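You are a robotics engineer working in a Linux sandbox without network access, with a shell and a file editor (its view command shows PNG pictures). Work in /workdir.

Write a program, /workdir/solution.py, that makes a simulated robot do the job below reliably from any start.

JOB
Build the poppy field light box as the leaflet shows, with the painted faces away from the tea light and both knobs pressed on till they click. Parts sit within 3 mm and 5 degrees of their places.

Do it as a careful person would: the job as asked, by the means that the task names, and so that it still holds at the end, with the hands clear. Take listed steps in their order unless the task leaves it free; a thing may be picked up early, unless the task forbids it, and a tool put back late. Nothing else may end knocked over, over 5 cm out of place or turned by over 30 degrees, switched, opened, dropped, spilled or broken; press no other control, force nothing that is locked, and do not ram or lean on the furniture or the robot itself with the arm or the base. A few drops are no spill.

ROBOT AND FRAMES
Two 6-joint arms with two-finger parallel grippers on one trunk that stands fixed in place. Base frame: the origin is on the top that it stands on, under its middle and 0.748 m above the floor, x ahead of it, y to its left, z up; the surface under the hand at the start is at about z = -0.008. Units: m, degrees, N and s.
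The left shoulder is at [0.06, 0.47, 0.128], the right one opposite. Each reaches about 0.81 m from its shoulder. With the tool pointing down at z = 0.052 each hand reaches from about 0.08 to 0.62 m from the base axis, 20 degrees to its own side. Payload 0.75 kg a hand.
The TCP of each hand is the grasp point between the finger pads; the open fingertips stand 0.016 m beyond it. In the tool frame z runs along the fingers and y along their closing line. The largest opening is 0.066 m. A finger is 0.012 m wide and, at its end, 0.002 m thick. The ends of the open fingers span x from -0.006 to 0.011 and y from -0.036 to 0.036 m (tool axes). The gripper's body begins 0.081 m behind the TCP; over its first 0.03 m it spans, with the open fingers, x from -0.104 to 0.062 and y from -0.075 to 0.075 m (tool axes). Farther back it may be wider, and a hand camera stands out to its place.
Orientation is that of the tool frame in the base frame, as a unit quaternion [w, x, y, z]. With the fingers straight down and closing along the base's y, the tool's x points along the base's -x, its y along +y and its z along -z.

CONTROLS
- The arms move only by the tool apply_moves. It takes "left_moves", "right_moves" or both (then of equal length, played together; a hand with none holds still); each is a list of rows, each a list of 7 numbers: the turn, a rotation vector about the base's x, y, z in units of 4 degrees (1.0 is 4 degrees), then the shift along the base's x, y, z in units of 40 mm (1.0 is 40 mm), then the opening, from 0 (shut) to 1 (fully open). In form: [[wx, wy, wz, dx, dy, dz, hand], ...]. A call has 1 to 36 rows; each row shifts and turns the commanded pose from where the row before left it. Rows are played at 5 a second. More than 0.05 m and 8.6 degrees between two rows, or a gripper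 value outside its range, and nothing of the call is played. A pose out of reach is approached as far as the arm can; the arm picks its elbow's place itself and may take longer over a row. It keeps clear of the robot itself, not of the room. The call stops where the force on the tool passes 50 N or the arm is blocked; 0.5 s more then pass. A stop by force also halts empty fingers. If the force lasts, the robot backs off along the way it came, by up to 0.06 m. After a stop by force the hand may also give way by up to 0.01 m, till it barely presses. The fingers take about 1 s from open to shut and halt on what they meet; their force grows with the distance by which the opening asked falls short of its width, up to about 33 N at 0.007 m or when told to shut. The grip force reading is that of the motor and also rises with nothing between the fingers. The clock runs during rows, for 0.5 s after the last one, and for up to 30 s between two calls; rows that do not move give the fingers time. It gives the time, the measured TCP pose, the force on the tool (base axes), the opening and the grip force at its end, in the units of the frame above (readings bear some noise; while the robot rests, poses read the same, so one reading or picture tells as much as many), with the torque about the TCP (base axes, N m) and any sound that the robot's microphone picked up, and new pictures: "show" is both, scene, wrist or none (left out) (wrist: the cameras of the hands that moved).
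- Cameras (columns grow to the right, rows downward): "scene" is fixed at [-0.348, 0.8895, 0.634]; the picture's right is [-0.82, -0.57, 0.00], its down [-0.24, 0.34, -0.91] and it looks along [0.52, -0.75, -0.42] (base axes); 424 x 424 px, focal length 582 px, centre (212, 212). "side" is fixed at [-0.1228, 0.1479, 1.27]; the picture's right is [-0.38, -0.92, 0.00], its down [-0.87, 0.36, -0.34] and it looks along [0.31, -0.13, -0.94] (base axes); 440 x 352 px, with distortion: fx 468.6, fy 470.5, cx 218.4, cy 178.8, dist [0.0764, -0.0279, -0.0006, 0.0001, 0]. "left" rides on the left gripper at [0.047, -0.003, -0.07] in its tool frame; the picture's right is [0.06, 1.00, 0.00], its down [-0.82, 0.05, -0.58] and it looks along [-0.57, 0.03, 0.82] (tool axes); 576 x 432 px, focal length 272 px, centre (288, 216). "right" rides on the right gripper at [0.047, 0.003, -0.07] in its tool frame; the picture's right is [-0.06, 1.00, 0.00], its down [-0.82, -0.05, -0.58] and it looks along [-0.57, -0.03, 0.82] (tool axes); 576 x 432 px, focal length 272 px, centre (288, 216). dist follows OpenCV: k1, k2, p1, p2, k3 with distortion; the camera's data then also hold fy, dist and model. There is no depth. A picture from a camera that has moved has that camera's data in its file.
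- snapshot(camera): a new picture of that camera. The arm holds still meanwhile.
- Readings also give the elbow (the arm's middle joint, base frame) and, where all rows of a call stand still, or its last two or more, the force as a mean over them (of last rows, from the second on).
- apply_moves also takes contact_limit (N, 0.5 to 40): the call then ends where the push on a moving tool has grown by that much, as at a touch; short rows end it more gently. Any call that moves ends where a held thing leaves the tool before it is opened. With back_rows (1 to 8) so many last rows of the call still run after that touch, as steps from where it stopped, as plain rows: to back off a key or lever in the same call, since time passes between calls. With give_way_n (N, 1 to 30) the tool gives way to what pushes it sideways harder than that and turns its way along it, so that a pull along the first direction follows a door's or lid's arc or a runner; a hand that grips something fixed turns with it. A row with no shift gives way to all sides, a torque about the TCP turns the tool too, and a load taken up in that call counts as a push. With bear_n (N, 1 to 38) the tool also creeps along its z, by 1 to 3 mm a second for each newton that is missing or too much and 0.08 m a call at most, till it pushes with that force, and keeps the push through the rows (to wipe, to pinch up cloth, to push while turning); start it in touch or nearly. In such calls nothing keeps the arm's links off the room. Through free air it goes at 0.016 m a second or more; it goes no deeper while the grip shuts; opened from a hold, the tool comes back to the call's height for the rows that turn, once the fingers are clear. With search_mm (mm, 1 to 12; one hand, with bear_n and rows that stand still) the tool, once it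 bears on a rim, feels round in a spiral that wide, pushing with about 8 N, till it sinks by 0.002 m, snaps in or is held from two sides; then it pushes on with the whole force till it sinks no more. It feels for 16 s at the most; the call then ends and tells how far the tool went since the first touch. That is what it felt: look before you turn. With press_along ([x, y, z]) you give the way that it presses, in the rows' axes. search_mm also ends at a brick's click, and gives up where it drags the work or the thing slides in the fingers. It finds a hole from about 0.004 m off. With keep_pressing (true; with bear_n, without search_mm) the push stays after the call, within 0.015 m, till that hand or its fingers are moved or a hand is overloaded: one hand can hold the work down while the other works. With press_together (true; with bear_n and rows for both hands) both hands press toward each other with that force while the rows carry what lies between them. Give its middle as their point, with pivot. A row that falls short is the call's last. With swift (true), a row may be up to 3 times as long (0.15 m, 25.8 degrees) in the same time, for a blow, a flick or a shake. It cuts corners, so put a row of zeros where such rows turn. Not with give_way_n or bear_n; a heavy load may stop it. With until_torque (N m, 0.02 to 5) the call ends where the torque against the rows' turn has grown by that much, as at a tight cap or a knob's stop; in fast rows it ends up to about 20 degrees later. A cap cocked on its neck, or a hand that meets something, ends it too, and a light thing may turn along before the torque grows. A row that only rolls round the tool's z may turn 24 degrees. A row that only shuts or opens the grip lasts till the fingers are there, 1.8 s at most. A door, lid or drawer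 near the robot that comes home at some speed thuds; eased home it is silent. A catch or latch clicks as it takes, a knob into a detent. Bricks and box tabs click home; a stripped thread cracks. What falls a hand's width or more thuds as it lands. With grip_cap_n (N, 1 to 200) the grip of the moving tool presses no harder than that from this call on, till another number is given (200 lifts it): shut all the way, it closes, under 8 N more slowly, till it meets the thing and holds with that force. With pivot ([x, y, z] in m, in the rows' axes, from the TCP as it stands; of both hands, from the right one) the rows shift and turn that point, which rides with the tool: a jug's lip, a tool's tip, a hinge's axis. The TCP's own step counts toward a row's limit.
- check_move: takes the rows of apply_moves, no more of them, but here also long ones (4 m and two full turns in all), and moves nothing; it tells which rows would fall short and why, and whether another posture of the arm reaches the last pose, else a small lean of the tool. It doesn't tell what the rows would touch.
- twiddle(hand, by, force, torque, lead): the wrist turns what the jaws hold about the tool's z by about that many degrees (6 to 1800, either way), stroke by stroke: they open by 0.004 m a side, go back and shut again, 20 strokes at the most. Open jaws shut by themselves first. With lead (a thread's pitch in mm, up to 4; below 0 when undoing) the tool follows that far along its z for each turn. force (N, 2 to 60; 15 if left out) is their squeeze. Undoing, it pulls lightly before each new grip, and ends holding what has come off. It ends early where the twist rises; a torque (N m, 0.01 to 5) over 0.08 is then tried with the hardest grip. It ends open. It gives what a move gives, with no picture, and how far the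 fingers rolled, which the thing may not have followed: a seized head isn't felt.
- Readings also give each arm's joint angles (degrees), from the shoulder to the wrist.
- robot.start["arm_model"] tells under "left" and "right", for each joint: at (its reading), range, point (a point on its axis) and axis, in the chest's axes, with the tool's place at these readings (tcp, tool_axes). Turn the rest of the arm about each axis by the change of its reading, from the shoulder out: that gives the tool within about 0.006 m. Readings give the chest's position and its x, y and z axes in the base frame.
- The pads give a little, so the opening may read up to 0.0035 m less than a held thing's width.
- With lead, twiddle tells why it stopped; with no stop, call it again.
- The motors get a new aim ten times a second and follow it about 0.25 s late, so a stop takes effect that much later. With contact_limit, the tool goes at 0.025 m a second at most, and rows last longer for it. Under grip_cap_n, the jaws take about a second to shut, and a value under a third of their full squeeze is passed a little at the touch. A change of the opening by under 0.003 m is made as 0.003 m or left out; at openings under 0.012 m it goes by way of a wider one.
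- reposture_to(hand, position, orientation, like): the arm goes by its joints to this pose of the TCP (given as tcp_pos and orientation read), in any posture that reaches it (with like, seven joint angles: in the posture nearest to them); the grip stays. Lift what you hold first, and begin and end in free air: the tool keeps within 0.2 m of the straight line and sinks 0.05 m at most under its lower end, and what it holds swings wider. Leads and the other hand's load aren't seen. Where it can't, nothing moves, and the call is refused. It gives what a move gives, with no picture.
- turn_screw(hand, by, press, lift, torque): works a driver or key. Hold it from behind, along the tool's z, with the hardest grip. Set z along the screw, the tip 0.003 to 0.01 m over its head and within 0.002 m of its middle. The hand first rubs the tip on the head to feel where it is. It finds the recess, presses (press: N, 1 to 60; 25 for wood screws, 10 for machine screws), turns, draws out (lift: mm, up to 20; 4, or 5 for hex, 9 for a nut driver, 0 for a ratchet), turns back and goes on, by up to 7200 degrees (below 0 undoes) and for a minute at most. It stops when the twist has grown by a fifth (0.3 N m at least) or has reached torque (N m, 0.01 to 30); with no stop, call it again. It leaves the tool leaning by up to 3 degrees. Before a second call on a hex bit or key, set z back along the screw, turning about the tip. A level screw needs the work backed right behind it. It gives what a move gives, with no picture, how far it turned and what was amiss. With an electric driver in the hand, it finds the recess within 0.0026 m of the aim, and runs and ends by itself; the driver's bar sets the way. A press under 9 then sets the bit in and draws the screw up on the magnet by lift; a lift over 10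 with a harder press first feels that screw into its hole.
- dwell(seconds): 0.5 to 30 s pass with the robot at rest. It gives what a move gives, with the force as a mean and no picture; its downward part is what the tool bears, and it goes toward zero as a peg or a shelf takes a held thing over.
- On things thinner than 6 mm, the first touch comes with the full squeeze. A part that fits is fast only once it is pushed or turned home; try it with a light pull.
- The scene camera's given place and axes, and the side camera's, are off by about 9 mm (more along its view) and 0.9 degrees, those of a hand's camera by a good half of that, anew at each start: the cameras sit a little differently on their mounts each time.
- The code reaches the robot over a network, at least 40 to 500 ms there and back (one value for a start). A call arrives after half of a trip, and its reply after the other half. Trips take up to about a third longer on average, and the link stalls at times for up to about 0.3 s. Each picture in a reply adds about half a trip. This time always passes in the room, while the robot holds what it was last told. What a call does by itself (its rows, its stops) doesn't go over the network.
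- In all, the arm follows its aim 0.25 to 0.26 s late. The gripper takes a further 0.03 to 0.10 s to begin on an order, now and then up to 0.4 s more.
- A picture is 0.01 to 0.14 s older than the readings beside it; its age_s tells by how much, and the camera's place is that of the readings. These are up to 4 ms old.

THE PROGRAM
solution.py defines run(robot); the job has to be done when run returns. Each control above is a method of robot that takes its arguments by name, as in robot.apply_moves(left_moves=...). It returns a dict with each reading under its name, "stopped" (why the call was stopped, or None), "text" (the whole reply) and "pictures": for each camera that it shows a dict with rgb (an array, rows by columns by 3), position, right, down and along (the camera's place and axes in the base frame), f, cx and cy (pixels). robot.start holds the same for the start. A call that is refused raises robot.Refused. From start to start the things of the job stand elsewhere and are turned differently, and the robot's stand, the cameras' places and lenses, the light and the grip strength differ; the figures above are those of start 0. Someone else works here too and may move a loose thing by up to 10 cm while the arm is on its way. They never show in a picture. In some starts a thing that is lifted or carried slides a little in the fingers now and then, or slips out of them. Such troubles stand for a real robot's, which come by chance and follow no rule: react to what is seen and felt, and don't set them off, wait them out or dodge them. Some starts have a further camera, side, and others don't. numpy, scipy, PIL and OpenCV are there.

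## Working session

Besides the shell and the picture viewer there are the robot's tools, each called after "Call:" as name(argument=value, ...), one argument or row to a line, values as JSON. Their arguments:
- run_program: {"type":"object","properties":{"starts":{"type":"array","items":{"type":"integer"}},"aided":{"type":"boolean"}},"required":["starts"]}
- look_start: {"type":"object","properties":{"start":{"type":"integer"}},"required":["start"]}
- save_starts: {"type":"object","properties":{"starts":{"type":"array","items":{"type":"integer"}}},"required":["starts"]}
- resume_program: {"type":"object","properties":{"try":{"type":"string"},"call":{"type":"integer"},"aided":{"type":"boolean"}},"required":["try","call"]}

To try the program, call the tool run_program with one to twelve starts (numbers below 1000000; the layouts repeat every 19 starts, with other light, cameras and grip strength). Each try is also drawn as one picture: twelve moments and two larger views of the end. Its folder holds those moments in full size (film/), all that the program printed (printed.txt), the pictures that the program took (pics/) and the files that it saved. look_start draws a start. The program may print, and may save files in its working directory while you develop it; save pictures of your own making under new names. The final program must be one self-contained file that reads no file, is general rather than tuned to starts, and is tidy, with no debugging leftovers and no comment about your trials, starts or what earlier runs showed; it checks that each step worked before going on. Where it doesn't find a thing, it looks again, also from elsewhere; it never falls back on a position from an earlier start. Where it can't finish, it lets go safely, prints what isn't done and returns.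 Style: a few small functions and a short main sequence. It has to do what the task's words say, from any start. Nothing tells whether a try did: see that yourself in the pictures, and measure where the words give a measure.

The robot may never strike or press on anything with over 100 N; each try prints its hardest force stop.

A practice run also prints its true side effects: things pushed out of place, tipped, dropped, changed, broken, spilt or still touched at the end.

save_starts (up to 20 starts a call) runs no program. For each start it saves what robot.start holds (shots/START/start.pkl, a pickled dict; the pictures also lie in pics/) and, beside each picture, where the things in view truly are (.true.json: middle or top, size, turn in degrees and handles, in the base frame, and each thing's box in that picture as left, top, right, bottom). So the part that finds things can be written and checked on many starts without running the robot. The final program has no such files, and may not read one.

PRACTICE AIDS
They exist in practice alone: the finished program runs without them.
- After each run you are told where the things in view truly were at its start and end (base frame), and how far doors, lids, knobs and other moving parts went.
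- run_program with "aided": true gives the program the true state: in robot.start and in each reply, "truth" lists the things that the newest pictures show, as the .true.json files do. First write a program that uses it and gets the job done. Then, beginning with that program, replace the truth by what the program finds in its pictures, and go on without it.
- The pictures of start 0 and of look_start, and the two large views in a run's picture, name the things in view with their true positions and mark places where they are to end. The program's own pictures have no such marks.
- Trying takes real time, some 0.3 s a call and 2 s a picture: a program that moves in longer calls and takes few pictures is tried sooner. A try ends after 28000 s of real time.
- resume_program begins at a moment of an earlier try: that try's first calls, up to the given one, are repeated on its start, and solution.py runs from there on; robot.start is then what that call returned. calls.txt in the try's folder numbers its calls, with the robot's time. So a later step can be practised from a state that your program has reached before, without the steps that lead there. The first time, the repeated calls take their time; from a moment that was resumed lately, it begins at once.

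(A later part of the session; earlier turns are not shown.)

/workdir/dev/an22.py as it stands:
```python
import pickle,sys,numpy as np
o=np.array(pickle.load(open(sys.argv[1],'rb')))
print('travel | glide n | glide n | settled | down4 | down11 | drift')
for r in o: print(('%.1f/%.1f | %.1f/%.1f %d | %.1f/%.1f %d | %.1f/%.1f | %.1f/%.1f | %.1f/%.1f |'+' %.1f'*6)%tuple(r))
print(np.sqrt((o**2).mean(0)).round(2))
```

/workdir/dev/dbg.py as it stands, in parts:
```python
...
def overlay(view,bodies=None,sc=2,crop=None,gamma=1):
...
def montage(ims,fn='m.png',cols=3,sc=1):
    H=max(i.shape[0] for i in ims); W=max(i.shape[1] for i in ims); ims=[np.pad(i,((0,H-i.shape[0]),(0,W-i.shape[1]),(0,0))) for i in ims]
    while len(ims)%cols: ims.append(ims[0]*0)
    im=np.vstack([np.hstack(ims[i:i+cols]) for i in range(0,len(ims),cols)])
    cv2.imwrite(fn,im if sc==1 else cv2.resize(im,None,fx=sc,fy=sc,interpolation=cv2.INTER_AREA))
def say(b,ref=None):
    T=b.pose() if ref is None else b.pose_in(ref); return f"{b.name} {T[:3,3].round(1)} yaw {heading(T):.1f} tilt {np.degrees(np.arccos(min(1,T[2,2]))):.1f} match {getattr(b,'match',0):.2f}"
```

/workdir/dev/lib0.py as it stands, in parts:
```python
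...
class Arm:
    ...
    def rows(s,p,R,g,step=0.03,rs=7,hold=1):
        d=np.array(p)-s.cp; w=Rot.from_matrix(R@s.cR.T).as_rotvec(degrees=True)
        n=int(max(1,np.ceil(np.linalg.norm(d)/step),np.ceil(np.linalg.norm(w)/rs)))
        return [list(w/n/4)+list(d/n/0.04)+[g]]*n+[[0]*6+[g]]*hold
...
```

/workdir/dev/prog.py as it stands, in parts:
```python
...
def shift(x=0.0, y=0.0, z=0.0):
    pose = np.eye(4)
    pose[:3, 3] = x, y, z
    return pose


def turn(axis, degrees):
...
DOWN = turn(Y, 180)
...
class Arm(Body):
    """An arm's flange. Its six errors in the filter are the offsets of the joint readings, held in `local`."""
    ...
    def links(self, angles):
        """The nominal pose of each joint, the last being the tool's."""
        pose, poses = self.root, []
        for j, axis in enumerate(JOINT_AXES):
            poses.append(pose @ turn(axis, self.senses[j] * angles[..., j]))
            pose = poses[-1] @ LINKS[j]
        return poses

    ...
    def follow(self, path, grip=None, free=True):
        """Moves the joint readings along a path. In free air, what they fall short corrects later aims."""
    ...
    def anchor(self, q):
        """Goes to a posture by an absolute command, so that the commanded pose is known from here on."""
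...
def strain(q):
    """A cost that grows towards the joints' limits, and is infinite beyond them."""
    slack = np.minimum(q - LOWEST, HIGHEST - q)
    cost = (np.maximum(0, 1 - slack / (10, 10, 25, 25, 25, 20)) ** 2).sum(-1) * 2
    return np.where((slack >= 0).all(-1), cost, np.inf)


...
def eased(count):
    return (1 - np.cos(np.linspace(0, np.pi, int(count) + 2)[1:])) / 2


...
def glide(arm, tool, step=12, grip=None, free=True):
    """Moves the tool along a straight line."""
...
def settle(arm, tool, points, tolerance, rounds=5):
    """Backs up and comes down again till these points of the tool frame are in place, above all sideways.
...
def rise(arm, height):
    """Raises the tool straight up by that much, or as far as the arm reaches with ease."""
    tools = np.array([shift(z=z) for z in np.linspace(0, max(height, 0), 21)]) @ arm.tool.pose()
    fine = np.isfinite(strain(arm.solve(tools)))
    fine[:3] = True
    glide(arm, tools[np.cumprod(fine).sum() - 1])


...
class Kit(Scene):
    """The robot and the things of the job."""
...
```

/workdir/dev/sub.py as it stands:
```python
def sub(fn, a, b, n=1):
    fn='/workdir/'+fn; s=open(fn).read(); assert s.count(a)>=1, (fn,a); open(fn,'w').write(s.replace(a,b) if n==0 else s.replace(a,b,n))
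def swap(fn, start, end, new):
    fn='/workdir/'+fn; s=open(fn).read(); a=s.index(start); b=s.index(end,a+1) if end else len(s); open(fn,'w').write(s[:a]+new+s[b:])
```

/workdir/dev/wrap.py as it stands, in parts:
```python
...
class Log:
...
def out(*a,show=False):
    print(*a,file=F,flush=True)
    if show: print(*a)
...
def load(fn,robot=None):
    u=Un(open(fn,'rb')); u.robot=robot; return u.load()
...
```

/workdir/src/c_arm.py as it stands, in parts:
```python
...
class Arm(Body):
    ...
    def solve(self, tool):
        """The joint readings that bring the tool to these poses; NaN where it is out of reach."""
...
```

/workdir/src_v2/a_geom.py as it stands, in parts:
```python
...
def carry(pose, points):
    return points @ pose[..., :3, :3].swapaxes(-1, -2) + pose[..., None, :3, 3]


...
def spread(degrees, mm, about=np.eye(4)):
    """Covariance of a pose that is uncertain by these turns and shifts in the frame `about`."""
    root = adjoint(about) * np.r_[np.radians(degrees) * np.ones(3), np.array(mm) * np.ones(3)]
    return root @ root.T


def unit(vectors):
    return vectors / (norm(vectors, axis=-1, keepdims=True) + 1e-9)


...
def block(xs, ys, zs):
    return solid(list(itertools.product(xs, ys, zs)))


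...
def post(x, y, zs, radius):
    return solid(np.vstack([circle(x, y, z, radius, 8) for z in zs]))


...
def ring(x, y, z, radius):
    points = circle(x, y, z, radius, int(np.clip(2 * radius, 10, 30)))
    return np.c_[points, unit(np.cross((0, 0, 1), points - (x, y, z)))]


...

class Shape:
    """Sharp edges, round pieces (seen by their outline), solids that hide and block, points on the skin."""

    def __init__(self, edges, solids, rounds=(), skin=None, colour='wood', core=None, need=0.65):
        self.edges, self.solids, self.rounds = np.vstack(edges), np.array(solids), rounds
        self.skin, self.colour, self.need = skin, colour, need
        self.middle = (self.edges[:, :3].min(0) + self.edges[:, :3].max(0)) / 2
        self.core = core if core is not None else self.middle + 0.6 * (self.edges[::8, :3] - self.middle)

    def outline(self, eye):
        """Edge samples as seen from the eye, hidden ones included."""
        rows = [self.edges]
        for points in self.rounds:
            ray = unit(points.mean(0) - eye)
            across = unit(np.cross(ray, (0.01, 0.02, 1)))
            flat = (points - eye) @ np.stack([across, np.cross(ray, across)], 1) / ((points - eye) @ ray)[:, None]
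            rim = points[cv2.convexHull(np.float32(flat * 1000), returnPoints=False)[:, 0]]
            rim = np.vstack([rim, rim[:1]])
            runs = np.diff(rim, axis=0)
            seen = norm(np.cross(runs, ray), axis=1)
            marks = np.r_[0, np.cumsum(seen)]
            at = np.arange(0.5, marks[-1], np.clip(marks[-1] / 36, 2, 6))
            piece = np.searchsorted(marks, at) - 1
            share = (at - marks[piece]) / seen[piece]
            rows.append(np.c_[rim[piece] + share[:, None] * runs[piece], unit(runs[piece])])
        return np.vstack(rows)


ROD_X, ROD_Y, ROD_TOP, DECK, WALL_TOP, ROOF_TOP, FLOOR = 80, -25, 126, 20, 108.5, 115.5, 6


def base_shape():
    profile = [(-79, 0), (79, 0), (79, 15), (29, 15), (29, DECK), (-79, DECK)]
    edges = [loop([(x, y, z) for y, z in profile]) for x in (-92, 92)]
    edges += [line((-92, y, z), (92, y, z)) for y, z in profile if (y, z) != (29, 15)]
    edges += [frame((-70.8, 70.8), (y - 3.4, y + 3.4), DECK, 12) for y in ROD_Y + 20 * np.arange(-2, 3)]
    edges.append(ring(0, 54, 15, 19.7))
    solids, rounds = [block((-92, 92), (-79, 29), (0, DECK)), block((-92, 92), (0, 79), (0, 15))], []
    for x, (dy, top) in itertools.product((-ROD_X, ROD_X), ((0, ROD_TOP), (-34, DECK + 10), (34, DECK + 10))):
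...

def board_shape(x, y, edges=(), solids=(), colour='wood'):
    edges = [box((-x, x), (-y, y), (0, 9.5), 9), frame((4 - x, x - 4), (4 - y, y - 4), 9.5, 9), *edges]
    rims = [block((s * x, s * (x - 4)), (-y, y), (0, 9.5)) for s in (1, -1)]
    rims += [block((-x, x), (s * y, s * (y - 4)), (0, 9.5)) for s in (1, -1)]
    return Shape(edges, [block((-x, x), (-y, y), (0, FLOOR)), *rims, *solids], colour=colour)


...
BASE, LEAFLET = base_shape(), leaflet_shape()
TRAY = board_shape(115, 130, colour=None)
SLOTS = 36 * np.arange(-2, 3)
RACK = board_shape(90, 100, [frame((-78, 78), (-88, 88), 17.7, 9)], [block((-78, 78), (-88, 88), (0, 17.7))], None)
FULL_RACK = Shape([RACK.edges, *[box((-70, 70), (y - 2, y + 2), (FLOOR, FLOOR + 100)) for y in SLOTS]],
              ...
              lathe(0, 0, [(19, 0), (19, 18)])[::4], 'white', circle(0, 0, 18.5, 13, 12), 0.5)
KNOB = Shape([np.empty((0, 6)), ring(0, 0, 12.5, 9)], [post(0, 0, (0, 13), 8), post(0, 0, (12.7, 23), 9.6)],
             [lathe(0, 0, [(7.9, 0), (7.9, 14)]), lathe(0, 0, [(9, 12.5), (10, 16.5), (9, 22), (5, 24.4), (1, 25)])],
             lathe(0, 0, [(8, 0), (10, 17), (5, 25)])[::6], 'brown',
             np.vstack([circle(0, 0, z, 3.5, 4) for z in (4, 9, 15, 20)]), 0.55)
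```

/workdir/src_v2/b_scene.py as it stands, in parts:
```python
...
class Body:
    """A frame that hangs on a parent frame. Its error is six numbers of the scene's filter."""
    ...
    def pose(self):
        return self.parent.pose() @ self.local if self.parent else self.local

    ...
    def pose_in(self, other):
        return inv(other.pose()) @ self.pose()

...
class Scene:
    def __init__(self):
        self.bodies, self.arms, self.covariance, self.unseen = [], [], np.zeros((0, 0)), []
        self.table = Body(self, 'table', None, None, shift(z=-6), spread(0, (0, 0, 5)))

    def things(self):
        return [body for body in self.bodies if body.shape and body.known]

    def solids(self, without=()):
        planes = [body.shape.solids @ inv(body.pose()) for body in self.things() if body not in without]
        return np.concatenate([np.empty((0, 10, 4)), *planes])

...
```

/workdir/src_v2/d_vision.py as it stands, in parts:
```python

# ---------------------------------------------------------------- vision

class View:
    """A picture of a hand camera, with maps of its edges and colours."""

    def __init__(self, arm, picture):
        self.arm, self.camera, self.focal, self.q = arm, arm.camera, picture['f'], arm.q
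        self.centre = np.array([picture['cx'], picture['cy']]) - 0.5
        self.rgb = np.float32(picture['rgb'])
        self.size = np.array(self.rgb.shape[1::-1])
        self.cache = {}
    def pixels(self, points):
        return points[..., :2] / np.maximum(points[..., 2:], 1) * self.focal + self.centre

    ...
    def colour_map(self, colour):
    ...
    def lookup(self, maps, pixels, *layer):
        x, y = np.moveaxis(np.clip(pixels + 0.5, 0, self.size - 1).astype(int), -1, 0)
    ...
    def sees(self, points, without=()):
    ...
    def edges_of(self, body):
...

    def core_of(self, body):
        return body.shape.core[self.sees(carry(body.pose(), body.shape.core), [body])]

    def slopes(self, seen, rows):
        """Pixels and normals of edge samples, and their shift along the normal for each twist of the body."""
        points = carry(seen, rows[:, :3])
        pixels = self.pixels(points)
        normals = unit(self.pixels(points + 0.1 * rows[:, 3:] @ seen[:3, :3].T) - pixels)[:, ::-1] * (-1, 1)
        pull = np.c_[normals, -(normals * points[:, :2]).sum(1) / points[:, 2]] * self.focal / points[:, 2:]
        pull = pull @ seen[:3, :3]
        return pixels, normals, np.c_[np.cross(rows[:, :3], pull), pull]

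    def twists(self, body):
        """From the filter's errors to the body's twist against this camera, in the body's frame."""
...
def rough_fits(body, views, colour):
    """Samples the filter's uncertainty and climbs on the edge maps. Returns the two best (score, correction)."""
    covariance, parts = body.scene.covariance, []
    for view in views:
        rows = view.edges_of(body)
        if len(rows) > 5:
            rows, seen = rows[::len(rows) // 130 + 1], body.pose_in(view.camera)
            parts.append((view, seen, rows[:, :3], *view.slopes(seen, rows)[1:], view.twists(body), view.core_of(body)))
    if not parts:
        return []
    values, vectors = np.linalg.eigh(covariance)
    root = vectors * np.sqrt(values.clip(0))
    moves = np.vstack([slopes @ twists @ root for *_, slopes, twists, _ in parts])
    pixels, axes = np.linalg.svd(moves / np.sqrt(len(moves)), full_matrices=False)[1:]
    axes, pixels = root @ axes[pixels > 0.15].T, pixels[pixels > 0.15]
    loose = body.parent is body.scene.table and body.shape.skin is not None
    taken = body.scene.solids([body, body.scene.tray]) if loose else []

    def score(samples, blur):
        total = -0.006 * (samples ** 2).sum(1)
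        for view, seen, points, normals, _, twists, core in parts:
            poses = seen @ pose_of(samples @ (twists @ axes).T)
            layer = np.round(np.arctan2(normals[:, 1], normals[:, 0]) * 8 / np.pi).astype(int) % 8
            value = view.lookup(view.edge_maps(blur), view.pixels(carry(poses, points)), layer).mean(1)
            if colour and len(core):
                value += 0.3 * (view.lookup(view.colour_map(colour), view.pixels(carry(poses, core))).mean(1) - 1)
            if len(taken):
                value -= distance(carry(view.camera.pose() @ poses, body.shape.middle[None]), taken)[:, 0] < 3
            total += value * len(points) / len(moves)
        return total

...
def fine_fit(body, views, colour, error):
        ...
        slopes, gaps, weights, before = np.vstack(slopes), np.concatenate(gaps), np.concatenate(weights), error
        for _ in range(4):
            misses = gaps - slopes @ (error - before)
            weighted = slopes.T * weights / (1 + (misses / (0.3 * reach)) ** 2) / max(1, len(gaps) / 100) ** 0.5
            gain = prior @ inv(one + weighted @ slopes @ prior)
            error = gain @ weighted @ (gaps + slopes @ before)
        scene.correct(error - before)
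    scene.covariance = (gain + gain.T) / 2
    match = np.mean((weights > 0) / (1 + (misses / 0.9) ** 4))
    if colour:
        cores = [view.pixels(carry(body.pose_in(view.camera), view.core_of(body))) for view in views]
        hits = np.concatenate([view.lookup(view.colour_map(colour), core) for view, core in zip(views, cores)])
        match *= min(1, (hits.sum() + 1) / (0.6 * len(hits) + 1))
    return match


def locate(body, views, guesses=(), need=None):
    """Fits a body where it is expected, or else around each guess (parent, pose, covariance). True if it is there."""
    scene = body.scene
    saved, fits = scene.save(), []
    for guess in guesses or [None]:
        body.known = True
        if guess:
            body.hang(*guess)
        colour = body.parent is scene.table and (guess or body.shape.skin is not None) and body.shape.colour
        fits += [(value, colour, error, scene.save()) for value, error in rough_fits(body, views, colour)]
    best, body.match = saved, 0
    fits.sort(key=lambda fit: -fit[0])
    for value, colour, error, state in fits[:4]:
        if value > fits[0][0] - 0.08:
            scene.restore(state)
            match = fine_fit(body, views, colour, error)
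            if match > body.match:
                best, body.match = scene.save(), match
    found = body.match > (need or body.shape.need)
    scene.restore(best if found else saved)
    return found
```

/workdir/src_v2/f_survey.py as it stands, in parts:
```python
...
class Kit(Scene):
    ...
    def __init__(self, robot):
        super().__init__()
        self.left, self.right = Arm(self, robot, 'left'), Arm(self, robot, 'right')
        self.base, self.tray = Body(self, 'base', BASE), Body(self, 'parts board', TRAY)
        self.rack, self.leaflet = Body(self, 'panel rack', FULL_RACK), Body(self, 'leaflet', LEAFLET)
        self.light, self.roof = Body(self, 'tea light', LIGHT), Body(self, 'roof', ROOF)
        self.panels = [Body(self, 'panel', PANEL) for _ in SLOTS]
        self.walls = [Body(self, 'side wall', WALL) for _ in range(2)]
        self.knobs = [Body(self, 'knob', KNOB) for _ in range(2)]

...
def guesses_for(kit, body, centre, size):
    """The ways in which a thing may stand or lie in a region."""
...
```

```bash
cd /workdir/dev; cat ../runs/016_start0/dev.txt | head -5; python an22.py ../runs/016_start0/exp.pkl | cut -d'|' -f3-
```

```text
 glide n | settled | down4 | down11 | drift
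 0.8/-1.1 1 | 0.4/-0.2 | 1.1/0.6 | 0.6/0.7 | -0.0 0.1 -0.1 -0.1 -0.0 0.1
 0.6/-1.3 1 | 0.3/-0.3 | 0.3/-0.4 | 0.3/-0.1 | 0.0 -0.1 0.1 0.0 -0.2 0.2
 1.5/-0.2 2 | 0.4/0.5 | 0.5/-0.3 | 0.7/-0.1 | -0.1 -0.1 0.3 0.1 -0.3 0.0
 1.4/-0.3 2 | 0.2/0.1 | 0.4/-1.9 | 0.8/-1.7 | 0.1 -0.1 0.1 0.0 -0.2 0.2
 0.7/0.2 2 | 0.5/0.0 | 0.5/0.8 | 0.3/-0.6 | 0.0 0.1 0.1 -0.2 -0.3 0.0
 0.8/-0.7 5 | 0.7/-0.5 | 0.8/-1.5 | 0.9/1.1 | 0.2 -0.1 0.3 -0.3 -0.4 0.4
 0.6/-0.0 2 | 0.3/-0.5 | 0.4/-0.5 | 0.6/-1.0 | -0.1 -0.1 0.3 0.3 -0.3 0.0
 1.3/-0.3 1 | 0.3/0.9 | 0.7/0.2 | 1.8/-0.6 | 0.1 0.3 0.0 0.0 -0.0 0.2
 0.4/-1.0 3 | 0.4/-0.5 | 0.6/0.0 | 0.7/0.3 | 0.2 0.0 0.2 -0.1 -0.3 0.3
 1.1/-0.7 1 | 0.2/0.3 | 0.9/0.4 | 0.6/0.8 | 0.1 0.1 0.0 -0.1 -0.1 0.3
 0.6/0.3 1 | 0.5/0.4 | 0.8/-0.3 | 0.8/-0.6 | 0.1 -0.1 0.5 -0.0 -0.5 0.2
 1.3/-0.9 5 | 1.9/-0.8 | 3.9/-0.4 | 0.5/0.4 | 0.0 0.0 0.3 -0.0 -0.3 0.1
 1.8/-1.5 2 | 0.5/-0.0 | 0.8/0.6 | 0.9/-3.0 | 0.1 -0.1 0.4 0.1 -0.4 0.0
 2.0/-1.5 5 | 0.4/-1.2 | 0.1/0.7 | 0.9/0.2 | 0.0 0.1 0.2 -0.1 -0.2 0.2
 0.7/-0.1 1 | 0.3/0.1 | 0.3/0.6 | 0.5/0.1 | 0.1 -0.1 0.3 -0.1 -0.3 0.0
 1.0/0.4 5 | 0.7/-1.6 | 1.0/-0.8 | 0.9/0.1 | 0.0 0.1 -0.1 0.0 0.1 0.0
 0.2/1.4 1 | 0.3/-0.3 | 0.4/-0.5 | 0.8/0.9 | 0.1 -0.1 0.2 -0.1 -0.2 0.0
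 0.6/-0.1 2 | 0.5/-0.1 | 0.2/0.6 | 0.6/-0.7 | 0.1 -0.0 0.3 -0.1 -0.2 0.3
 0.9/1.1 2 | 0.4/-0.6 | 0.8/-0.2 | 0.2/0.5 | 0.1 -0.1 0.2 -0.1 -0.1 0.1
 1.3/-0.7 5 | 0.7/-0.2 | 1.5/-0.9 | 0.7/-0.4 | -0.0 -0.1 0.3 0.1 -0.3 0.1
 0.7/1.2 1 | 0.3/1.2 | 0.8/-1.6 | 0.9/-1.7 | 0.2 -0.1 0.2 -0.1 -0.3 0.2
 0.7/0.9 1 | 0.3/0.3 | 0.9/0.6 | 0.7/0.8 | 0.1 0.1 0.2 0.1 -0.2 0.2
 1.1/-0.4 4 | 0.2/-0.4 | 0.1/-0.8 | 0.1/0.5 | 0.1 0.1 -0.1 0.1 -0.1 0.2
 1.2/1.1 1 | 0.5/-0.0 | 0.4/0.7 | 0.3/-0.5 | 0.1 0.3 -0.2 0.2 0.0 0.3
 1.1/0.1 2 | 0.6/0.3 | 0.8/0.9 | 0.8/-0.7 | 0.2 0.2 -0.1 -0.0 -0.0 0.1
 0.7/0.5 1 | 0.5/0.3 | 0.4/1.1 | 0.6/-0.7 | 0.2 0.3 -0.1 -0.1 -0.1 0.5
 1.1/-0.7 5 | 0.8/-0.5 | 0.4/-0.9 | 0.4/0.4 | 0.1 0.2 -0.1 0.1 0.0 0.1
 1.3/-0.6 1 | 0.4/0.2 | 0.3/-1.2 | 0.4/-0.4 | 0.1 0.1 -0.0 0.2 -0.2 0.1
[1.02 1.22 1.07 0.82 0.   1.07 0.82 2.8  0.57 0.58 1.   0.83 0.72 0.93
 0.12 0.13 0.22 0.12 0.24 0.2 ]
```

```bash
cd /workdir/dev; export OMP_NUM_THREADS=1; cat > t6.py <<'E'
from dbg import *
class R: start=pickle.load(open('/workdir/shots/0/start.pkl','rb'))
kit=Kit(R()); robot=R; rng=np.random.default_rng(int(robot.start['left_tcp_pos'][0]*1e4))
o=np.array(pickle.load(open('../runs/016_start0/exp.pkl','rb'))); o2=np.array(pickle.load(open('../runs/015_start0/exp.pkl','rb'))); k=0; rows=[]
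for arm in kit.arms:
    for i in range(14):
        while True:
            tool=shift(rng.uniform(150,330),arm.sign*rng.uniform(-40,120),rng.uniform(215,235))@turn(Z,rng.uniform(-90,90))@turn(Y,rng.uniform(-25,25))@DOWN
            if strain(arm.solve(tool))<1 and strain(arm.solve(shift(z=45)@tool))<1.5: break
        rng.normal(0,.5,3); q=arm.solve(tool); rows.append((q[2],f'{i%2} {q.round()} {arm.solve(shift(z=-5)@tool)-q} {o[k,[7,8,10,12]].round(1)} {o2[k,[10,12]].round(1)}')); k+=1
for r in sorted(rows): print(r[1])
E
python t6.py
```

```text
1 [ 66.  28.  53. -17.  91.  63.] [ 0.   -0.2   1.3   0.   -1.05  0.32] [2.  0.5 0.2 0.6] [0.2 0.7]
1 [ 71.  25.  56.  13.  93. 118.] [ 0.   -0.22  1.31 -0.01 -1.07 -0.25] [1.  0.4 0.3 0.4] [0.8 0.4]
1 [66. 22. 59. 11. 99. 86.] [ 0.   -0.18  1.24 -0.03 -1.04 -0.21] [1.  0.5 0.4 0.3] [0.4 0.5]
0 [79. 21. 60. -1. 99. 82.] [ 0.   -0.18  1.24  0.   -1.06  0.02] [2.  0.4 0.5 0.7] [1.4 0.7]
0 [ 77.  24.  61. -20. 103. 110.] [ 0.   -0.1   1.12  0.08 -0.96  0.35] [2.  0.6 0.8 0.8] [0.6 0.3]
0 [69. 20. 62. -0. 96.  6.] [ 0.   -0.16  1.21  0.   -1.05  0.  ] [1.  0.5 0.8 0.8] [0.7 0.4]
0 [ 55.  19.  62.  -2. 101. -34.] [ 0.   -0.16  1.2   0.01 -1.05  0.04] [1.  0.3 0.3 0.5] [0.2 0.6]
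1 [ 73.  21.  64.   6.  89. 140.] [ 0.   -0.1   1.12  0.   -1.01 -0.1 ] [1.  0.3 0.3 0.3] [1.7 1.1]
1 [ 67.  19.  67.  24. 102.  73.] [ 0.   -0.06  1.05 -0.08 -0.9  -0.41] [2.  0.2 0.4 0.8] [0.5 0.9]
1 [69. 17. 70.  0. 71. -1.] [ 0.   -0.05  1.03  0.   -0.98 -0.01] [5.  1.9 3.9 0.5] [2.2 1.9]
0 [ 63.  14.  72. -15.  90.  74.] [ 0.   -0.07  1.06 -0.   -0.95  0.26] [2.  0.5 0.8 0.9] [0.4 0.5]
1 [ 77.  16.  73. -23.  96. 100.] [ 0.   -0.02  0.98  0.04 -0.89  0.37] [5.  0.4 0.1 0.9] [1.4 0.1]
1 [71. 15. 74. -1. 71.  4.] [ 0.   -0.    0.96 -0.01 -0.96  0.03] [5.  0.7 0.8 0.9] [1.2 0.5]
1 [62. 12. 75. -4. 93. 79.] [ 0.   -0.05  1.03  0.   -0.98  0.06] [5.  0.7 1.5 0.7] [0.5 0.3]
0 [ 66.  14.  76. -12.  96. 112.] [ 0.   -0.01  0.97  0.02 -0.94  0.19] [5.  0.8 0.4 0.4] [0.6 0.6]
1 [70. 11. 78. -1. 91. 59.] [ 0.   -0.02  0.98  0.   -0.96  0.01] [5.  0.7 1.  0.9] [1.4 1.1]
0 [ 70.   9.  79.   2.  87. 160.] [ 0.   -0.03  0.99  0.   -0.96 -0.03] [1.  0.3 0.8 0.9] [0.2 0.6]
0 [45. 11. 79. 21. 88. 93.] [ 0.    0.01  0.94  0.01 -0.88 -0.35] [2.  0.3 0.4 0.6] [1.1 0.6]
0 [77.  9. 80. -6. 74. 18.] [ 0.   -0.01  0.97 -0.03 -0.95  0.1 ] [2.  0.4 0.8 0.2] [1.4 0.3]
0 [78.  8. 81. -9. 81. 42.] [ 0.   -0.01  0.97 -0.03 -0.95  0.16] [1.  0.3 0.4 0.8] [1.3 1.6]
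0 [ 77.   5.  83.  -6.  95. 121.] [ 0.   -0.02  0.98  0.01 -0.95  0.11] [3.  0.4 0.6 0.7] [0.7 1.2]
1 [ 71.   6.  84.   1.  89. 101.] [ 0.    0.02  0.93  0.   -0.95 -0.02] [1.  0.3 0.9 0.7] [2.7 1.7]
1 [71.  3. 87. -4. 80. 24.] [ 0.    0.01  0.94 -0.01 -0.95  0.08] [1.  0.5 0.4 0.6] [0.8 1. ]
0 [ 86.   5.  88. -21.  90.  98.] [ 0.    0.06  0.88 -0.   -0.88  0.33] [2.  0.5 0.5 0.3] [0.3 0.3]
0 [ 62.   3.  89.  17.  83. 107.] [ 0.    0.03  0.91  0.04 -0.91 -0.28] [1.  0.4 1.1 0.6] [0.  0.8]
1 [75. -1. 93. -1. 83. 10.] [ 0.    0.05  0.9  -0.   -0.95  0.01] [1.  0.3 0.7 1.8] [0.4 0.5]
0 [ 65.  -6. 100.  15.  72. 130.] [ 0.    0.08  0.87  0.08 -0.92 -0.26] [4.  0.2 0.1 0.1] [1.  0.9]
1 [ 70.  -9. 104.  12.  69. 142.] [ 0.    0.1   0.86  0.08 -0.93 -0.22] [1.  0.2 0.9 0.6] [1.2 1.3]
```

```bash
cd /workdir/dev; cat > exp1.py <<'E'
import sys; sys.path.insert(0,'/workdir/dev')
import wrap, pickle, dbg
from prog import *
def run(robot):
    R=wrap.Log(robot); wrap.F=open('dev.txt','w')
    kit=Kit(R); arm=kit.left
    for a in kit.arms: a.anchor(a.solve(shift(280,300*a.sign,270)@turn(Z,-35*a.sign)@DOWN))
    f=Arm.follow
    def fol(s,path,*a,**k):
        d=s.drift; r=f(s,path,*a,**k); wrap.out('err',s.q-path[-1],'aim-q',s.aim-s.q,'drift',d); return r
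    Arm.follow=fol
    for q in ([69,17,70,0,71,-1],[71,15,74,-1,71,4],[62,12,75,-4,93,79]):
        tool=arm.links(np.array(q,float))[-1]; pts=np.array([(-52,0,90.),(52,0,90)]); wrap.out(q,tool[:3,3])
        goal=arm.solve(shift(z=45)@tool); arm.follow(arm.q+np.outer(eased(12),goal-arm.q))
        for rep in range(2):
            glide(arm,shift(z=2)@tool,8); wrap.out('settle',settle(arm,tool,pts,.01,4))
            glide(arm,shift(z=-4)@tool,3.5); glide(arm,shift(z=-11)@tool,3.5,free=False); rise(arm,50)
E
```

```text
(no output)
```

Call:
run_program(
  starts=[0],
)

```text
start 0: the program ran to its end; ended at 96 s after 53 calls; force stops 0; side effects: none; picture: runs/017_start0/film.png
truly, at the start (base frame, m): grooved base middle [0.262, 0.016, 0.055], turned -85.0 degrees; green grass panel middle [0.294, 0.231, 0.048], turned -85.0 degrees; red poppy panel middle [0.186, 0.221, 0.048], turned -85.0 degrees; yellow wheat panel middle [0.33, 0.234, 0.048], turned -85.0 degrees; purple hill panel middle [0.258, 0.227, 0.048], turned -85.0 degrees; blue sky panel middle [0.222, 0.224, 0.048], turned -85.0 degrees; side wall middle [0.358, -0.13, 0.042], turned -88.0 degrees; side wall middle [0.36, -0.182, 0.042], turned -88.0 degrees; case roof middle [0.225, -0.217, 0.01], turned -88.0 degrees; electric tea light middle [0.389, -0.266, 0.016], turned -88.0 degrees; dark wooden knob middle [0.353, -0.217, 0.007], turned 97.0 degrees; dark wooden knob middle [0.33, -0.295, 0.01], turned -88.0 degrees; light box leaflet middle [0.532, 0.031, 0.124], turned -89.0 degrees; cut-out board middle [0.258, 0.227, 0.001], turned -85.0 degrees; case parts board middle [0.293, -0.215, 0.0], turned -88.0 degrees; yellow t-shirt middle [0.343,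 0.463, 0.014], its own corners (two of the hem, then the upper outer ends) [[0.317, 0.414, -0.007], [0.285, 0.474, -0.007], [0.312, 0.51, -0.007], [0.414, 0.387, -0.007]], the middle of its top edge [0.334, 0.491, 0.022], 29% lying open
truly, at the end (base frame, m): grooved base middle [0.262, 0.016, 0.055], turned -85.0 degrees; green grass panel middle [0.294, 0.231, 0.048], turned -85.0 degrees; red poppy panel middle [0.186, 0.221, 0.048], turned -85.0 degrees; yellow wheat panel middle [0.33, 0.234, 0.048], turned -85.0 degrees; purple hill panel middle [0.258, 0.227, 0.048], turned -85.0 degrees; blue sky panel middle [0.222, 0.224, 0.048], turned -85.0 degrees; side wall middle [0.358, -0.13, 0.042], turned -88.0 degrees; side wall middle [0.36, -0.182, 0.042], turned -88.0 degrees; case roof middle [0.225, -0.217, 0.01], turned -88.0 degrees; electric tea light middle [0.389, -0.266, 0.016], turned -88.0 degrees; dark wooden knob middle [0.353, -0.217, 0.007], turned 97.0 degrees; dark wooden knob middle [0.33, -0.295, 0.01], turned -88.0 degrees; case parts board middle [0.293, -0.215, 0.0], turned -88.0 degrees; cut-out board middle [0.258, 0.227, 0.001], turned -85.0 degrees; napkin middle [0.397, -0.422, 0.019], its own corners [[0.41, -0.343, -0.006], [0.497, -0.468, -0.001], [0.366, -0.526, -0.008], [0.265, -0.382, -0.008]], 31% lying open; light box leaflet middle [0.532, 0.031, 0.124], turned -89.0 degrees
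```

```bash
cd /workdir/dev; ls ../runs | tail -2; head -42 ../runs/017_start0/dev.txt | sed 's/  */ /g'
```

```text
016_start0
017_start0
[69, 17, 70, 0, 71, -1] [246.17 -14.98 227.89]
err [-0.08 0.02 -0.4 -0.03 0.43 -0.1 ] aim-q [ 0.25 -0.49 -0.52 0.01 -0.69 -0.07] drift [0. 0. 0. 0. 0. 0.]
err [ 0.03 0.07 0.03 -0.07 0.22 0.1 ] aim-q [ 0.18 -2. 0.2 0.05 -0.7 0.11] drift [ 0.04 -0.01 0.2 0. -0.21 0.05]
err [ 0.04 0.1 -0.05 0.13 0.02 -0.11] aim-q [ 0.15 -2.08 0.27 0.07 -0.61 -0.07] drift [ 0.03 -0.02 0.19 0.03 -0.32 -0.01]
err [ 0.1 -0.07 0.23 0.22 -0.14 -0.16] aim-q [ 0.07 -1.96 0.01 -0.08 -0.46 0.04] drift [ 0.01 -0.08 0.21 -0.04 -0.33 0.05]
err [ 0.1 -0.12 0.12 -0.34 -0.09 0.35] aim-q [ 0.03 -1.88 0.01 0.36 -0.43 -0.39] drift [-0.05 -0.04 0.1 -0.15 -0.26 0.13]
err [-0.08 -0.12 0.2 0.02 -0.09 0.09] aim-q [ 0.16 -1.81 -0.13 0.18 -0.4 -0.31] drift [-0.09 0.02 0.04 0.02 -0.21 -0.04]
settle 1.0097680515620133
err [-0. -0.1 0.2 -0.09 -0.29 -0.12] aim-q [ 0.12 -0.29 -0.23 0.13 -0.15 -0.14] drift [-0.05 0.08 -0.06 0.01 -0.17 -0.09]
err [ 0. 0.05 0.11 0.19 -0.03 -0.05] aim-q [-0.06 -0.39 -0.23 0.05 -0.26 0.19] drift [-0.05 0.13 -0.16 0.07 -0.03 -0.03]
err [-0.03 -0.04 -0.19 0.01 0.09 -0.06] aim-q [-0.02 -0.3 -0.9 0.08 -0.05 -0.01] drift [-0.05 0.13 -0.16 0.07 -0.03 -0.03]
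err [-0.09 0.03 0.04 0.21 0.13 -0.2 ] aim-q [ 0.02 -1.84 -0.07 -0.29 -0.48 0.32] drift [-0.04 0.15 -0.07 0.07 -0.07 -0.02]
err [ 0.1 -0.05 0.2 -0.28 -0.09 0.12] aim-q [ 0.07 -1.77 -0.25 0.43 -0.32 -0.22] drift [-0.01 0.14 -0.08 -0.03 -0.14 0.07]
err [ 0.04 0.14 -0.2 -0.19 0.12 0.02] aim-q [ 0.08 -1.93 0.04 0.48 -0.48 -0.18] drift [-0.05 0.16 -0.19 0.11 -0.1 0.01]
err [-0.01 0.07 0.03 0.43 -0.07 -0.08] aim-q [ 0.1 -1.93 -0.08 -0.05 -0.35 -0.09] drift [-0.07 0.09 -0.09 0.21 -0.16 -0. ]
err [-0.03 -0.2 0.36 -0.01 -0.26 0.03] aim-q [ 0.13 -1.7 -0.43 0.17 -0.13 -0.16] drift [-0.07 0.06 -0.1 -0. -0.12 0.04]
settle 0.5763829353847563
err [-0.01 -0.13 0.59 0.13 -0.49 -0.07] aim-q [-0.07 -0.18 -0.84 -0.13 0.24 0.13] drift [-0.06 0.16 -0.28 -0. 0.01 0.03]
err [-0.04 -0.02 -0.1 -0.19 -0.05 0.28] aim-q [-0.04 -0.22 -0.44 -0.05 0.04 -0.04] drift [-0.06 0.22 -0.58 -0.07 0.26 0.08]
err [ 0.01 -0.03 -0.37 -0.04 0.02 0.06] aim-q [-0.08 -0.22 -1.14 -0.04 0.31 0.05] drift [-0.06 0.22 -0.58 -0.07 0.26 0.08]
[71, 15, 74, -1, 71, 4] [227.16 -5.33 219.86]
err [-0.16 -0.11 0.26 -0.08 0.14 -0.21] aim-q [ 0.23 -1.54 -0.62 -0.15 0.17 0.44] drift [-0.07 0.24 -0.39 -0.05 0.25 0.06]
err [ 0.05 0.1 -0.16 0.01 0.03 0.23] aim-q [ 0.12 -1.68 -0.33 0.13 -0.12 0.09] drift [-0. 0.31 -0.53 -0.01 0.17 0.17]
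err [ 0.07 0.05 -0.28 -0.35 0.34 0.27] aim-q [ 0.07 -1.68 -0.14 0.15 -0.45 -0.05] drift [-0.03 0.26 -0.45 -0.02 0.16 0.04]
err [-0.04 0.04 0.02 -0. 0.13 0.03] aim-q [ 0.15 -1.7 -0.3 -0.02 -0.4 0.06] drift [-0.07 0.24 -0.31 0.16 -0.02 -0.09]
err [-0.13 -0.11 0.23 0.14 -0.27 0.02] aim-q [ 0.26 -1.57 -0.52 -0.16 -0.07 0.04] drift [-0.05 0.22 -0.32 0.16 -0.08 -0.1 ]
err [ 0.06 -0.07 -0.02 -0.02 0.08 -0.06] aim-q [ 0.13 -1.55 -0.38 -0.07 -0.28 0.12] drift [ 0.02 0.28 -0.44 0.09 0.06 -0.11]
settle 0.7199814272263634
err [ 0.01 -0.06 0.04 0.11 -0.08 0.13] aim-q [-0.19 -0.08 -0.44 -0.04 -0.16 -0.04] drift [-0.01 0.31 -0.43 0.09 0.02 -0.08]
err [-0. 0. -0.16 0.06 0.2 -0.39] aim-q [-0. -0.13 -0.26 -0.17 -0.41 0.1 ] drift [-0.02 0.34 -0.45 0.03 0.06 -0.15]
err [-0. -0.09 0.08 0.14 -0.24 -0.27] aim-q [-0.01 -0.03 -1.45 0.05 0.38 -0.03] drift [-0.02 0.34 -0.45 0.03 0.06 -0.15]
err [-0.02 0.09 -0.16 -0.02 0.24 0.1 ] aim-q [ 0. -1.6 -0.3 -0.18 -0.32 0.07] drift [-0.01 0.38 -0.49 -0.04 0.18 -0. ]
err [-0.18 0.25 -0.32 0.21 0.29 0.02] aim-q [ 0.34 -1.81 -0.06 -0.4 -0.49 0.1 ] drift [-0.01 0.35 -0.41 -0.02 0.06 -0.05]
err [ 0.06 -0.05 0.21 -0.18 -0.3 -0.11] aim-q [ 0.19 -1.63 -0.42 -0.12 -0.05 0.21] drift [ 0.08 0.22 -0.25 -0.12 -0.09 -0.06]
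err [-0.08 -0.06 0.1 0.08 -0. -0.12] aim-q [ 0.3 -1.6 -0.42 -0.29 -0.2 0.28] drift [ 0.05 0.24 -0.35 -0.03 0.06 -0.01]
err [ 0.19 0.03 -0.2 -0.31 0.29 0.19] aim-q [ 0.07 -1.66 -0.17 0.06 -0.49 0.03] drift [ 0.09 0.27 -0.4 -0.07 0.07 0.05]
settle 0.5972547605493215
err [-0.13 0.06 0.44 0.3 -0.32 -0.2 ] aim-q [-0.05 -0.94 -0.72 -0.06 -0.02 -0.02] drift [-0. 0.26 -0.3 0.08 -0.08 -0.04]
err [ 0.17 -0.05 -0. -0.41 -0.02 0.17] aim-q [ 0.06 -1.61 -0.49 0.17 -0.16 0.06] drift [ 0.06 0.25 -0.53 -0.07 0.08 0.06]
err [-0. -0.22 -0.03 0.14 -0.2 -0.12] aim-q [ 0.07 0.02 -1.42 -0.07 0.36 0.03] drift [ 0.06 0.25 -0.53 -0.07 0.08 0.06]
[62, 12, 75, -4, 93, 79] [269.75 105.14 225.46]
err [ 0.02 0.06 -0.25 -0.31 0.01 0.08] aim-q [-0.13 -1.41 -1.08 -0.09 0.33 0.21] drift [ 0.06 0.36 -0.51 -0.15 0.18 0.13]
```

```bash
cd /workdir
cd dev; python - <<'E'
from sub import *
# ---- shapes
swap('src/a_geom.py',"class Shape:","ROD_X, ROD_Y",'''class Shape:
    """Sharp edges, round pieces (seen by their outline), solids that hide and block, points on the skin."""

    def __init__(self, edges, solids, rounds=(), skin=None, colour='wood', core=None, need=0.65):
        self.edges, self.solids, self.rounds = np.vstack([np.empty((0, 6)), *edges]), np.array(solids), rounds
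        self.skin, self.colour, self.need = skin, colour, need
        points = np.vstack([self.edges[:, :3], *rounds])
        self.middle = (points.min(0) + points.max(0)) / 2
        self.core = core if core is not None else self.middle + 0.6 * (self.edges[::8, :3] - self.middle)

    def outline(self, eye):
        """Edge samples as seen from the eye, hidden ones included. A shape without edges shows only its contour."""
        rows = [self.edges]
        for points in self.rounds:
            ray = unit(points.mean(0) - eye)
            rim = points[cv2.convexHull(flattened(points, eye, ray), returnPoints=False)[:, 0]]
            rim = np.vstack([rim, rim[:1]])
            runs = np.diff(rim, axis=0)
            seen = norm(np.cross(runs, ray), axis=1)
            marks = np.r_[0, np.cumsum(seen)]
            at = np.arange(0.5, marks[-1], np.clip(marks[-1] / 36, 2, 6))
            piece = np.searchsorted(marks, at) - 1
            share = (at - marks[piece]) / seen[piece]
            rows.append(np.c_[rim[piece] + share[:, None] * runs[piece], unit(runs[piece])])
        rows = np.vstack(rows)
        for points in self.rounds * (not len(self.edges)):
            hull = cv2.convexHull(flattened(points, eye, ray))
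            rows = rows[[cv2.pointPolygonTest(hull, at.tolist(), True) < 0.2 for at in flattened(rows[:, :3], eye, ray)]]
        return rows


def flattened(points, eye, ray):
    """The points in perspective, at about their true scale."""
    across, depths = unit(np.cross(ray, (0.01, 0.02, 1))), (points - eye) @ ray
    return np.float32((points - eye) @ np.stack([across, np.cross(ray, across)], 1) * norm(eye) / depths[:, None])


''')
sub('src/a_geom.py',"TRAY = board_shape(115, 130, colour=None)","TRAY = board_shape(115, 130, solids=[post(x, y, (0, FLOOR + 10), 3.5) for x in (-82, -30) for y in (34, 102)])")
sub('src/a_geom.py',"def board_shape(x, y, edges=(), solids=(), colour='wood'):","def board_shape(x, y, edges=(), solids=()):")
sub('src/a_geom.py',"*rims, *solids], colour=colour)","*rims, *solids], colour=None)")
sub('src/a_geom.py',"[block((-78, 78), (-88, 88), (0, 17.7))], None)","[block((-78, 78), (-88, 88), (0, 17.7))])")
sub('src/a_geom.py',"KNOB = Shape([np.empty((0, 6)), ring(0, 0, 12.5, 9)], [post","KNOB = Shape([], [post")
sub('src/a_geom.py',"for z in (4, 9, 15, 20)]), 0.55)","for z in (4, 9, 15, 20)]), 0.6)")
# ---- vision
swap('src/d_vision.py',"    def core_of(","    def slopes(",'''    def paint_of(self, body):
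        """Points that should show the body's colour, and points around a knob that should not, with their weights."""
        core, middle = body.shape.core[self.sees(carry(body.pose(), body.shape.core), [body])], body.shape.middle
        halo = middle + 1.35 * (self.edges_of(body)[::2, :3] - middle) if body.shape is KNOB else core[:0]
        return np.vstack([core, halo]), np.r_[np.ones(len(core)) / max(1, len(core)), -np.ones(len(halo)) / max(1, len(halo))]

''')
sub('src/d_vision.py',"view.twists(body), view.core_of(body)))","view.twists(body), view.paint_of(body)))")
sub('src/d_vision.py',"""    loose = body.parent is body.scene.table and body.shape.skin is not None
    taken = body.scene.solids([body, body.scene.tray]) if loose else []
""","""    taken = body.scene.solids([body, body.scene.tray]) if body in body.scene.loose() else []
""")
sub('src/d_vision.py',"twists, core in parts:","twists, (paint, shares) in parts:")
sub('src/d_vision.py',"""            if colour and len(core):
                value += 0.3 * (view.lookup(view.colour_map(colour), view.pixels(carry(poses, core))).mean(1) - 1)
""","""            if colour and len(paint):
                value += 0.3 * (view.lookup(view.colour_map(colour), view.pixels(carry(poses, paint))) @ shares - 1)
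""")
sub('src/d_vision.py',"taken)[:, 0] < 3","taken)[:, 0] < 6")
swap('src/d_vision.py',"    match = np.mean((weights > 0)","def locate(",'''    match = np.mean((weights > 0) / (1 + (misses / 0.9) ** 4))
    for view in views * bool(colour):
        paint, shares = view.paint_of(body)
        if (shares > 0).sum() > 3:
            hits = view.lookup(view.colour_map(colour), view.pixels(carry(body.pose_in(view.camera), paint)))
            match *= np.clip(hits @ shares / 0.5, 0, 1)
    body.surprise = error @ weighted @ (gaps - slopes @ (error - before))
    return match * min(1, SURPRISE / body.surprise)


''')
sub('src/d_vision.py',"colour = body.parent is scene.table and (guess or body.shape.skin is not None) and body.shape.colour","colour = (guess or body in scene.loose()) and body.shape.colour")
sub('src/d_vision.py',"class View:","SURPRISE = 45\n\n\nclass View:")
sub('src/d_vision.py',"# ---------------------------------------------------------------- vision\n\n","# ---------------------------------------------------------------- vision\n\n")
sub('src/b_scene.py',"""    def solids(self, without=()):""","""    def loose(self):
        \"\"\"The parts that are known to lie about.\"\"\"
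        return [body for body in self.things() if body.shape.skin is not None and body.parent in (self.table, self.tray)]

    def solids(self, without=()):""")
sub('src/b_scene.py',"""spread(0, (0, 0, 5)))
""","""spread(0, (0, 0, 5)))
        self.tray = Body(self, 'parts board', TRAY)
""")
sub('src/f_survey.py',"self.base, self.tray = Body(self, 'base', BASE), Body(self, 'parts board', TRAY)","self.base = Body(self, 'base', BASE)")
E
./build.sh; cat > t7.py <<'E'
from wrap import *
from dbg import *
ims=[]
for r,es in (('012_start4',(33,162,160)),('012_start0',(32,)),('012_start7',(33,158)),('012_start5',(45,54))):
  for e in es:
    body,views,guesses,aa,k=load(f'/workdir/runs/{r}/ev{e:03d}.pkl'); v=views[0]; kit=body.scene
    for kn in kit.knobs: kn.known=False
    kit.knobs.append(Body(kit,'knob',KNOB)); t=time.time()
    for kn in kit.knobs:
        ok=locate(kn,[v],guesses_for(kit,kn,kit.tray.local[:2,3],110),.05); print(r,e,say(kn,kit.table),'chi %.0f'%kn.surprise,'%.1fs'%(time.time()-t))
        if ok: ims.append(overlay(v,[kn],2,(kn,42),.7))
montage(ims,'m.png',9)
E
OMP_NUM_THREADS=1 python t7.py
```

```text
012_start4 33 knob [ 254.8 -237.9   14. ] yaw -68.0 tilt 83.2 match 0.86 chi 5 2.3s
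012_start4 33 knob [ 254.6 -285.2   14. ] yaw -15.4 tilt 83.2 match 0.74 chi 1 4.7s
012_start4 33 knob [ 189.4 -104.2   14. ] yaw 18.4 tilt 83.2 match 0.47 chi 5 6.9s
012_start4 162 knob [ 258.2 -236.1   14. ] yaw -65.5 tilt 83.2 match 0.88 chi 9 3.3s
012_start4 162 knob [ 253.4 -286.3   14. ] yaw -25.1 tilt 83.2 match 0.78 chi 2 5.5s
012_start4 162 knob [ 314.2 -427.7   14. ] yaw 61.0 tilt 83.2 match 0.71 chi 7 7.9s
012_start4 160 knob [ 251.5 -288.    14. ] yaw -24.3 tilt 83.2 match 0.88 chi 1 2.4s
012_start4 160 knob [ 255.8 -238.2   14. ] yaw -64.4 tilt 83.2 match 0.80 chi 3 4.7s
012_start4 160 knob [ 331.2 -449.4    6. ] yaw 1.1 tilt 0.0 match 0.56 chi 3 7.9s
012_start0 32 knob [ 327.4 -295.5    6. ] yaw 0.7 tilt 0.0 match 0.93 chi 6 2.9s
012_start0 32 knob [ 349.3 -205.3   14. ] yaw -84.0 tilt 83.2 match 0.89 chi 11 5.9s
012_start0 32 knob [ 399.5 -385.1   14. ] yaw 151.7 tilt 83.2 match 0.72 chi 12 8.1s
012_start7 33 knob [ 266.7 -230.5   14. ] yaw 5.0 tilt 83.2 match 0.84 chi 3 2.2s
012_start7 33 knob [ 300.5 -296.4    6. ] yaw -0.8 tilt 0.0 match 0.79 chi 8 4.3s
012_start7 33 knob [ 302.7 -107.5   14. ] yaw -5.8 tilt 83.2 match 0.89 chi 5 6.5s
012_start7 158 knob [ 298.8 -297.3    6. ] yaw 0.2 tilt 0.0 match 0.92 chi 1 1.3s
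012_start7 158 knob [ 368.4 -387.1    6. ] yaw 0.4 tilt 0.0 match 0.67 chi 4 2.5s
012_start7 158 knob [ 283.  -227.4   14. ] yaw -91.4 tilt 83.2 match 0.69 chi 3 3.7s
012_start5 45 knob [ 332.2 -263.5    6. ] yaw 0.7 tilt 0.0 match 0.86 chi 6 1.5s
012_start5 45 knob [ 330.6 -317.5    6. ] yaw 1.0 tilt 0.0 match 0.77 chi 1 2.9s
012_start5 45 knob [220.5 -89.5  14. ] yaw -2.1 tilt 83.2 match 0.66 chi 8 4.4s
012_start5 54 knob [ 345.2 -253.1    6. ] yaw 1.2 tilt 0.0 match 0.93 chi 6 2.3s
012_start5 54 knob [ 344.5 -306.8    6. ] yaw -1.1 tilt 0.0 match 0.91 chi 6 4.6s
012_start5 54 knob [ 420.7 -386.6   14. ] yaw -166.9 tilt 83.2 match 0.55 chi 13 7.0s
```

View /workdir/dev/m.png

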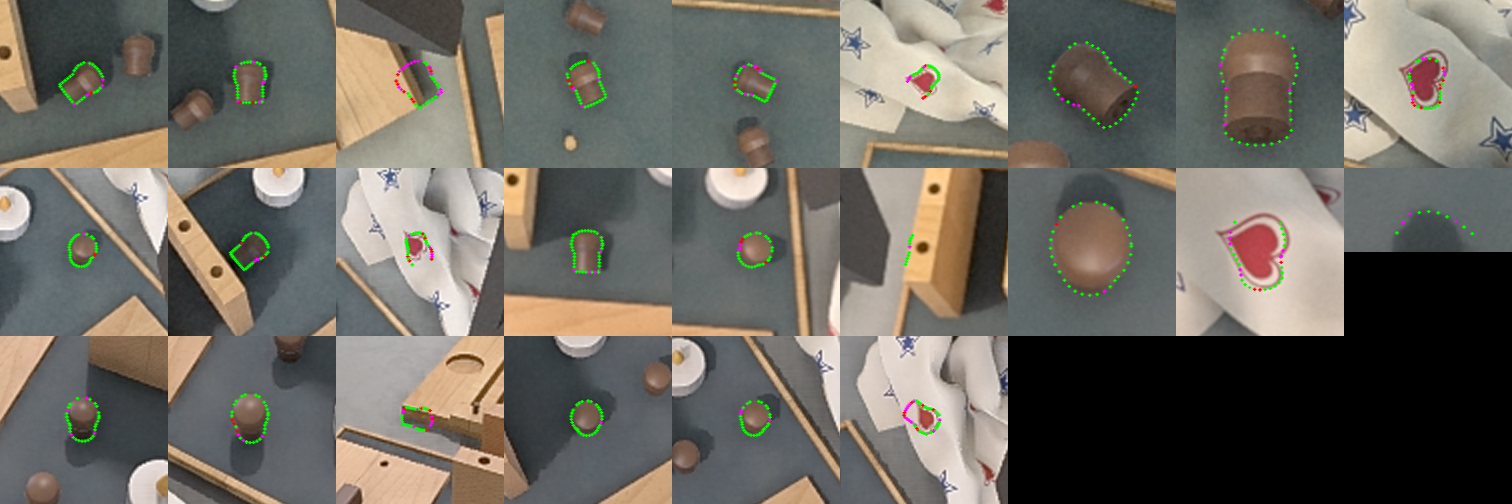

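```bash
cd /workdir/dev; cat > t8.py <<'E'
from wrap import *
from dbg import *
for r,es in (('012_start4',(33,162,160)),('012_start0',(32,)),('012_start7',(33,158)),('012_start5',(45,54))):
  for e in es:
    body,views,guesses,aa,k=load(f'/workdir/runs/{r}/ev{e:03d}.pkl'); v=views[0]; kit=body.scene
    for kn in kit.knobs: kn.known=False
    kit.knobs.append(Body(kit,'knob',KNOB)); s=''
    for kn in kit.knobs:
        if locate(kn,[v],guesses_for(kit,kn,kit.tray.local[:2,3],110),.05):
            p,w=v.paint_of(kn); u=v.pixels(carry(kn.pose_in(v.camera),p[w>0])).round().astype(int)
            if len(u):
                R_,G,B=(v.rgb[u[:,1],u[:,0]]+5).T; s+=f' | {kn.match:.2f} rgb {np.median(R_):.0f} {np.median(G):.0f} {np.median(B):.0f} warm {np.median((R_-B)/(R_+B)):.2f} red {np.median((R_-G)/(R_+G)):.2f}'
    print(r[-1],e,s)
E
OMP_NUM_THREADS=1 python t8.py
```

```text
4 33  | 0.86 rgb 89 64 50 warm 0.25 red 0.15 | 0.74 rgb 94 70 56 warm 0.24 red 0.13 | 0.47 rgb 66 64 45 warm 0.18 red 0.06
4 162  | 0.88 rgb 102 74 56 warm 0.27 red 0.16 | 0.78 rgb 95 72 60 warm 0.23 red 0.14 | 0.71 rgb 166 51 58 warm 0.48 red 0.51
4 160  | 0.88 rgb 72 54 45 warm 0.22 red 0.12 | 0.80 rgb 90 66 51 warm 0.28 red 0.16 | 0.56 rgb 112 34 41 warm 0.46 red 0.53
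0 32  | 0.93 rgb 110 81 66 warm 0.24 red 0.15 | 0.89 rgb 48 40 36 warm 0.14 red 0.09 | 0.72 rgb 150 66 70 warm 0.30 red 0.33
7 33  | 0.84 rgb 99 72 58 warm 0.26 red 0.16 | 0.79 rgb 130 92 74 warm 0.27 red 0.17
7 158  | 0.92 rgb 128 92 72 warm 0.28 red 0.17 | 0.67 rgb 164 47 50 warm 0.53 red 0.55 | 0.69 rgb 39 46 47 warm -0.09 red -0.08
5 45  | 0.86 rgb 74 54 44 warm 0.26 red 0.16 | 0.77 rgb 92 66 52 warm 0.28 red 0.17 | 0.66 rgb 76 54 35 warm 0.38 red 0.17
5 54  | 0.93 rgb 94 68 56 warm 0.25 red 0.16 | 0.91 rgb 112 80 64 warm 0.27 red 0.17 | 0.55 rgb 156 72 64 warm 0.37 red 0.32
```

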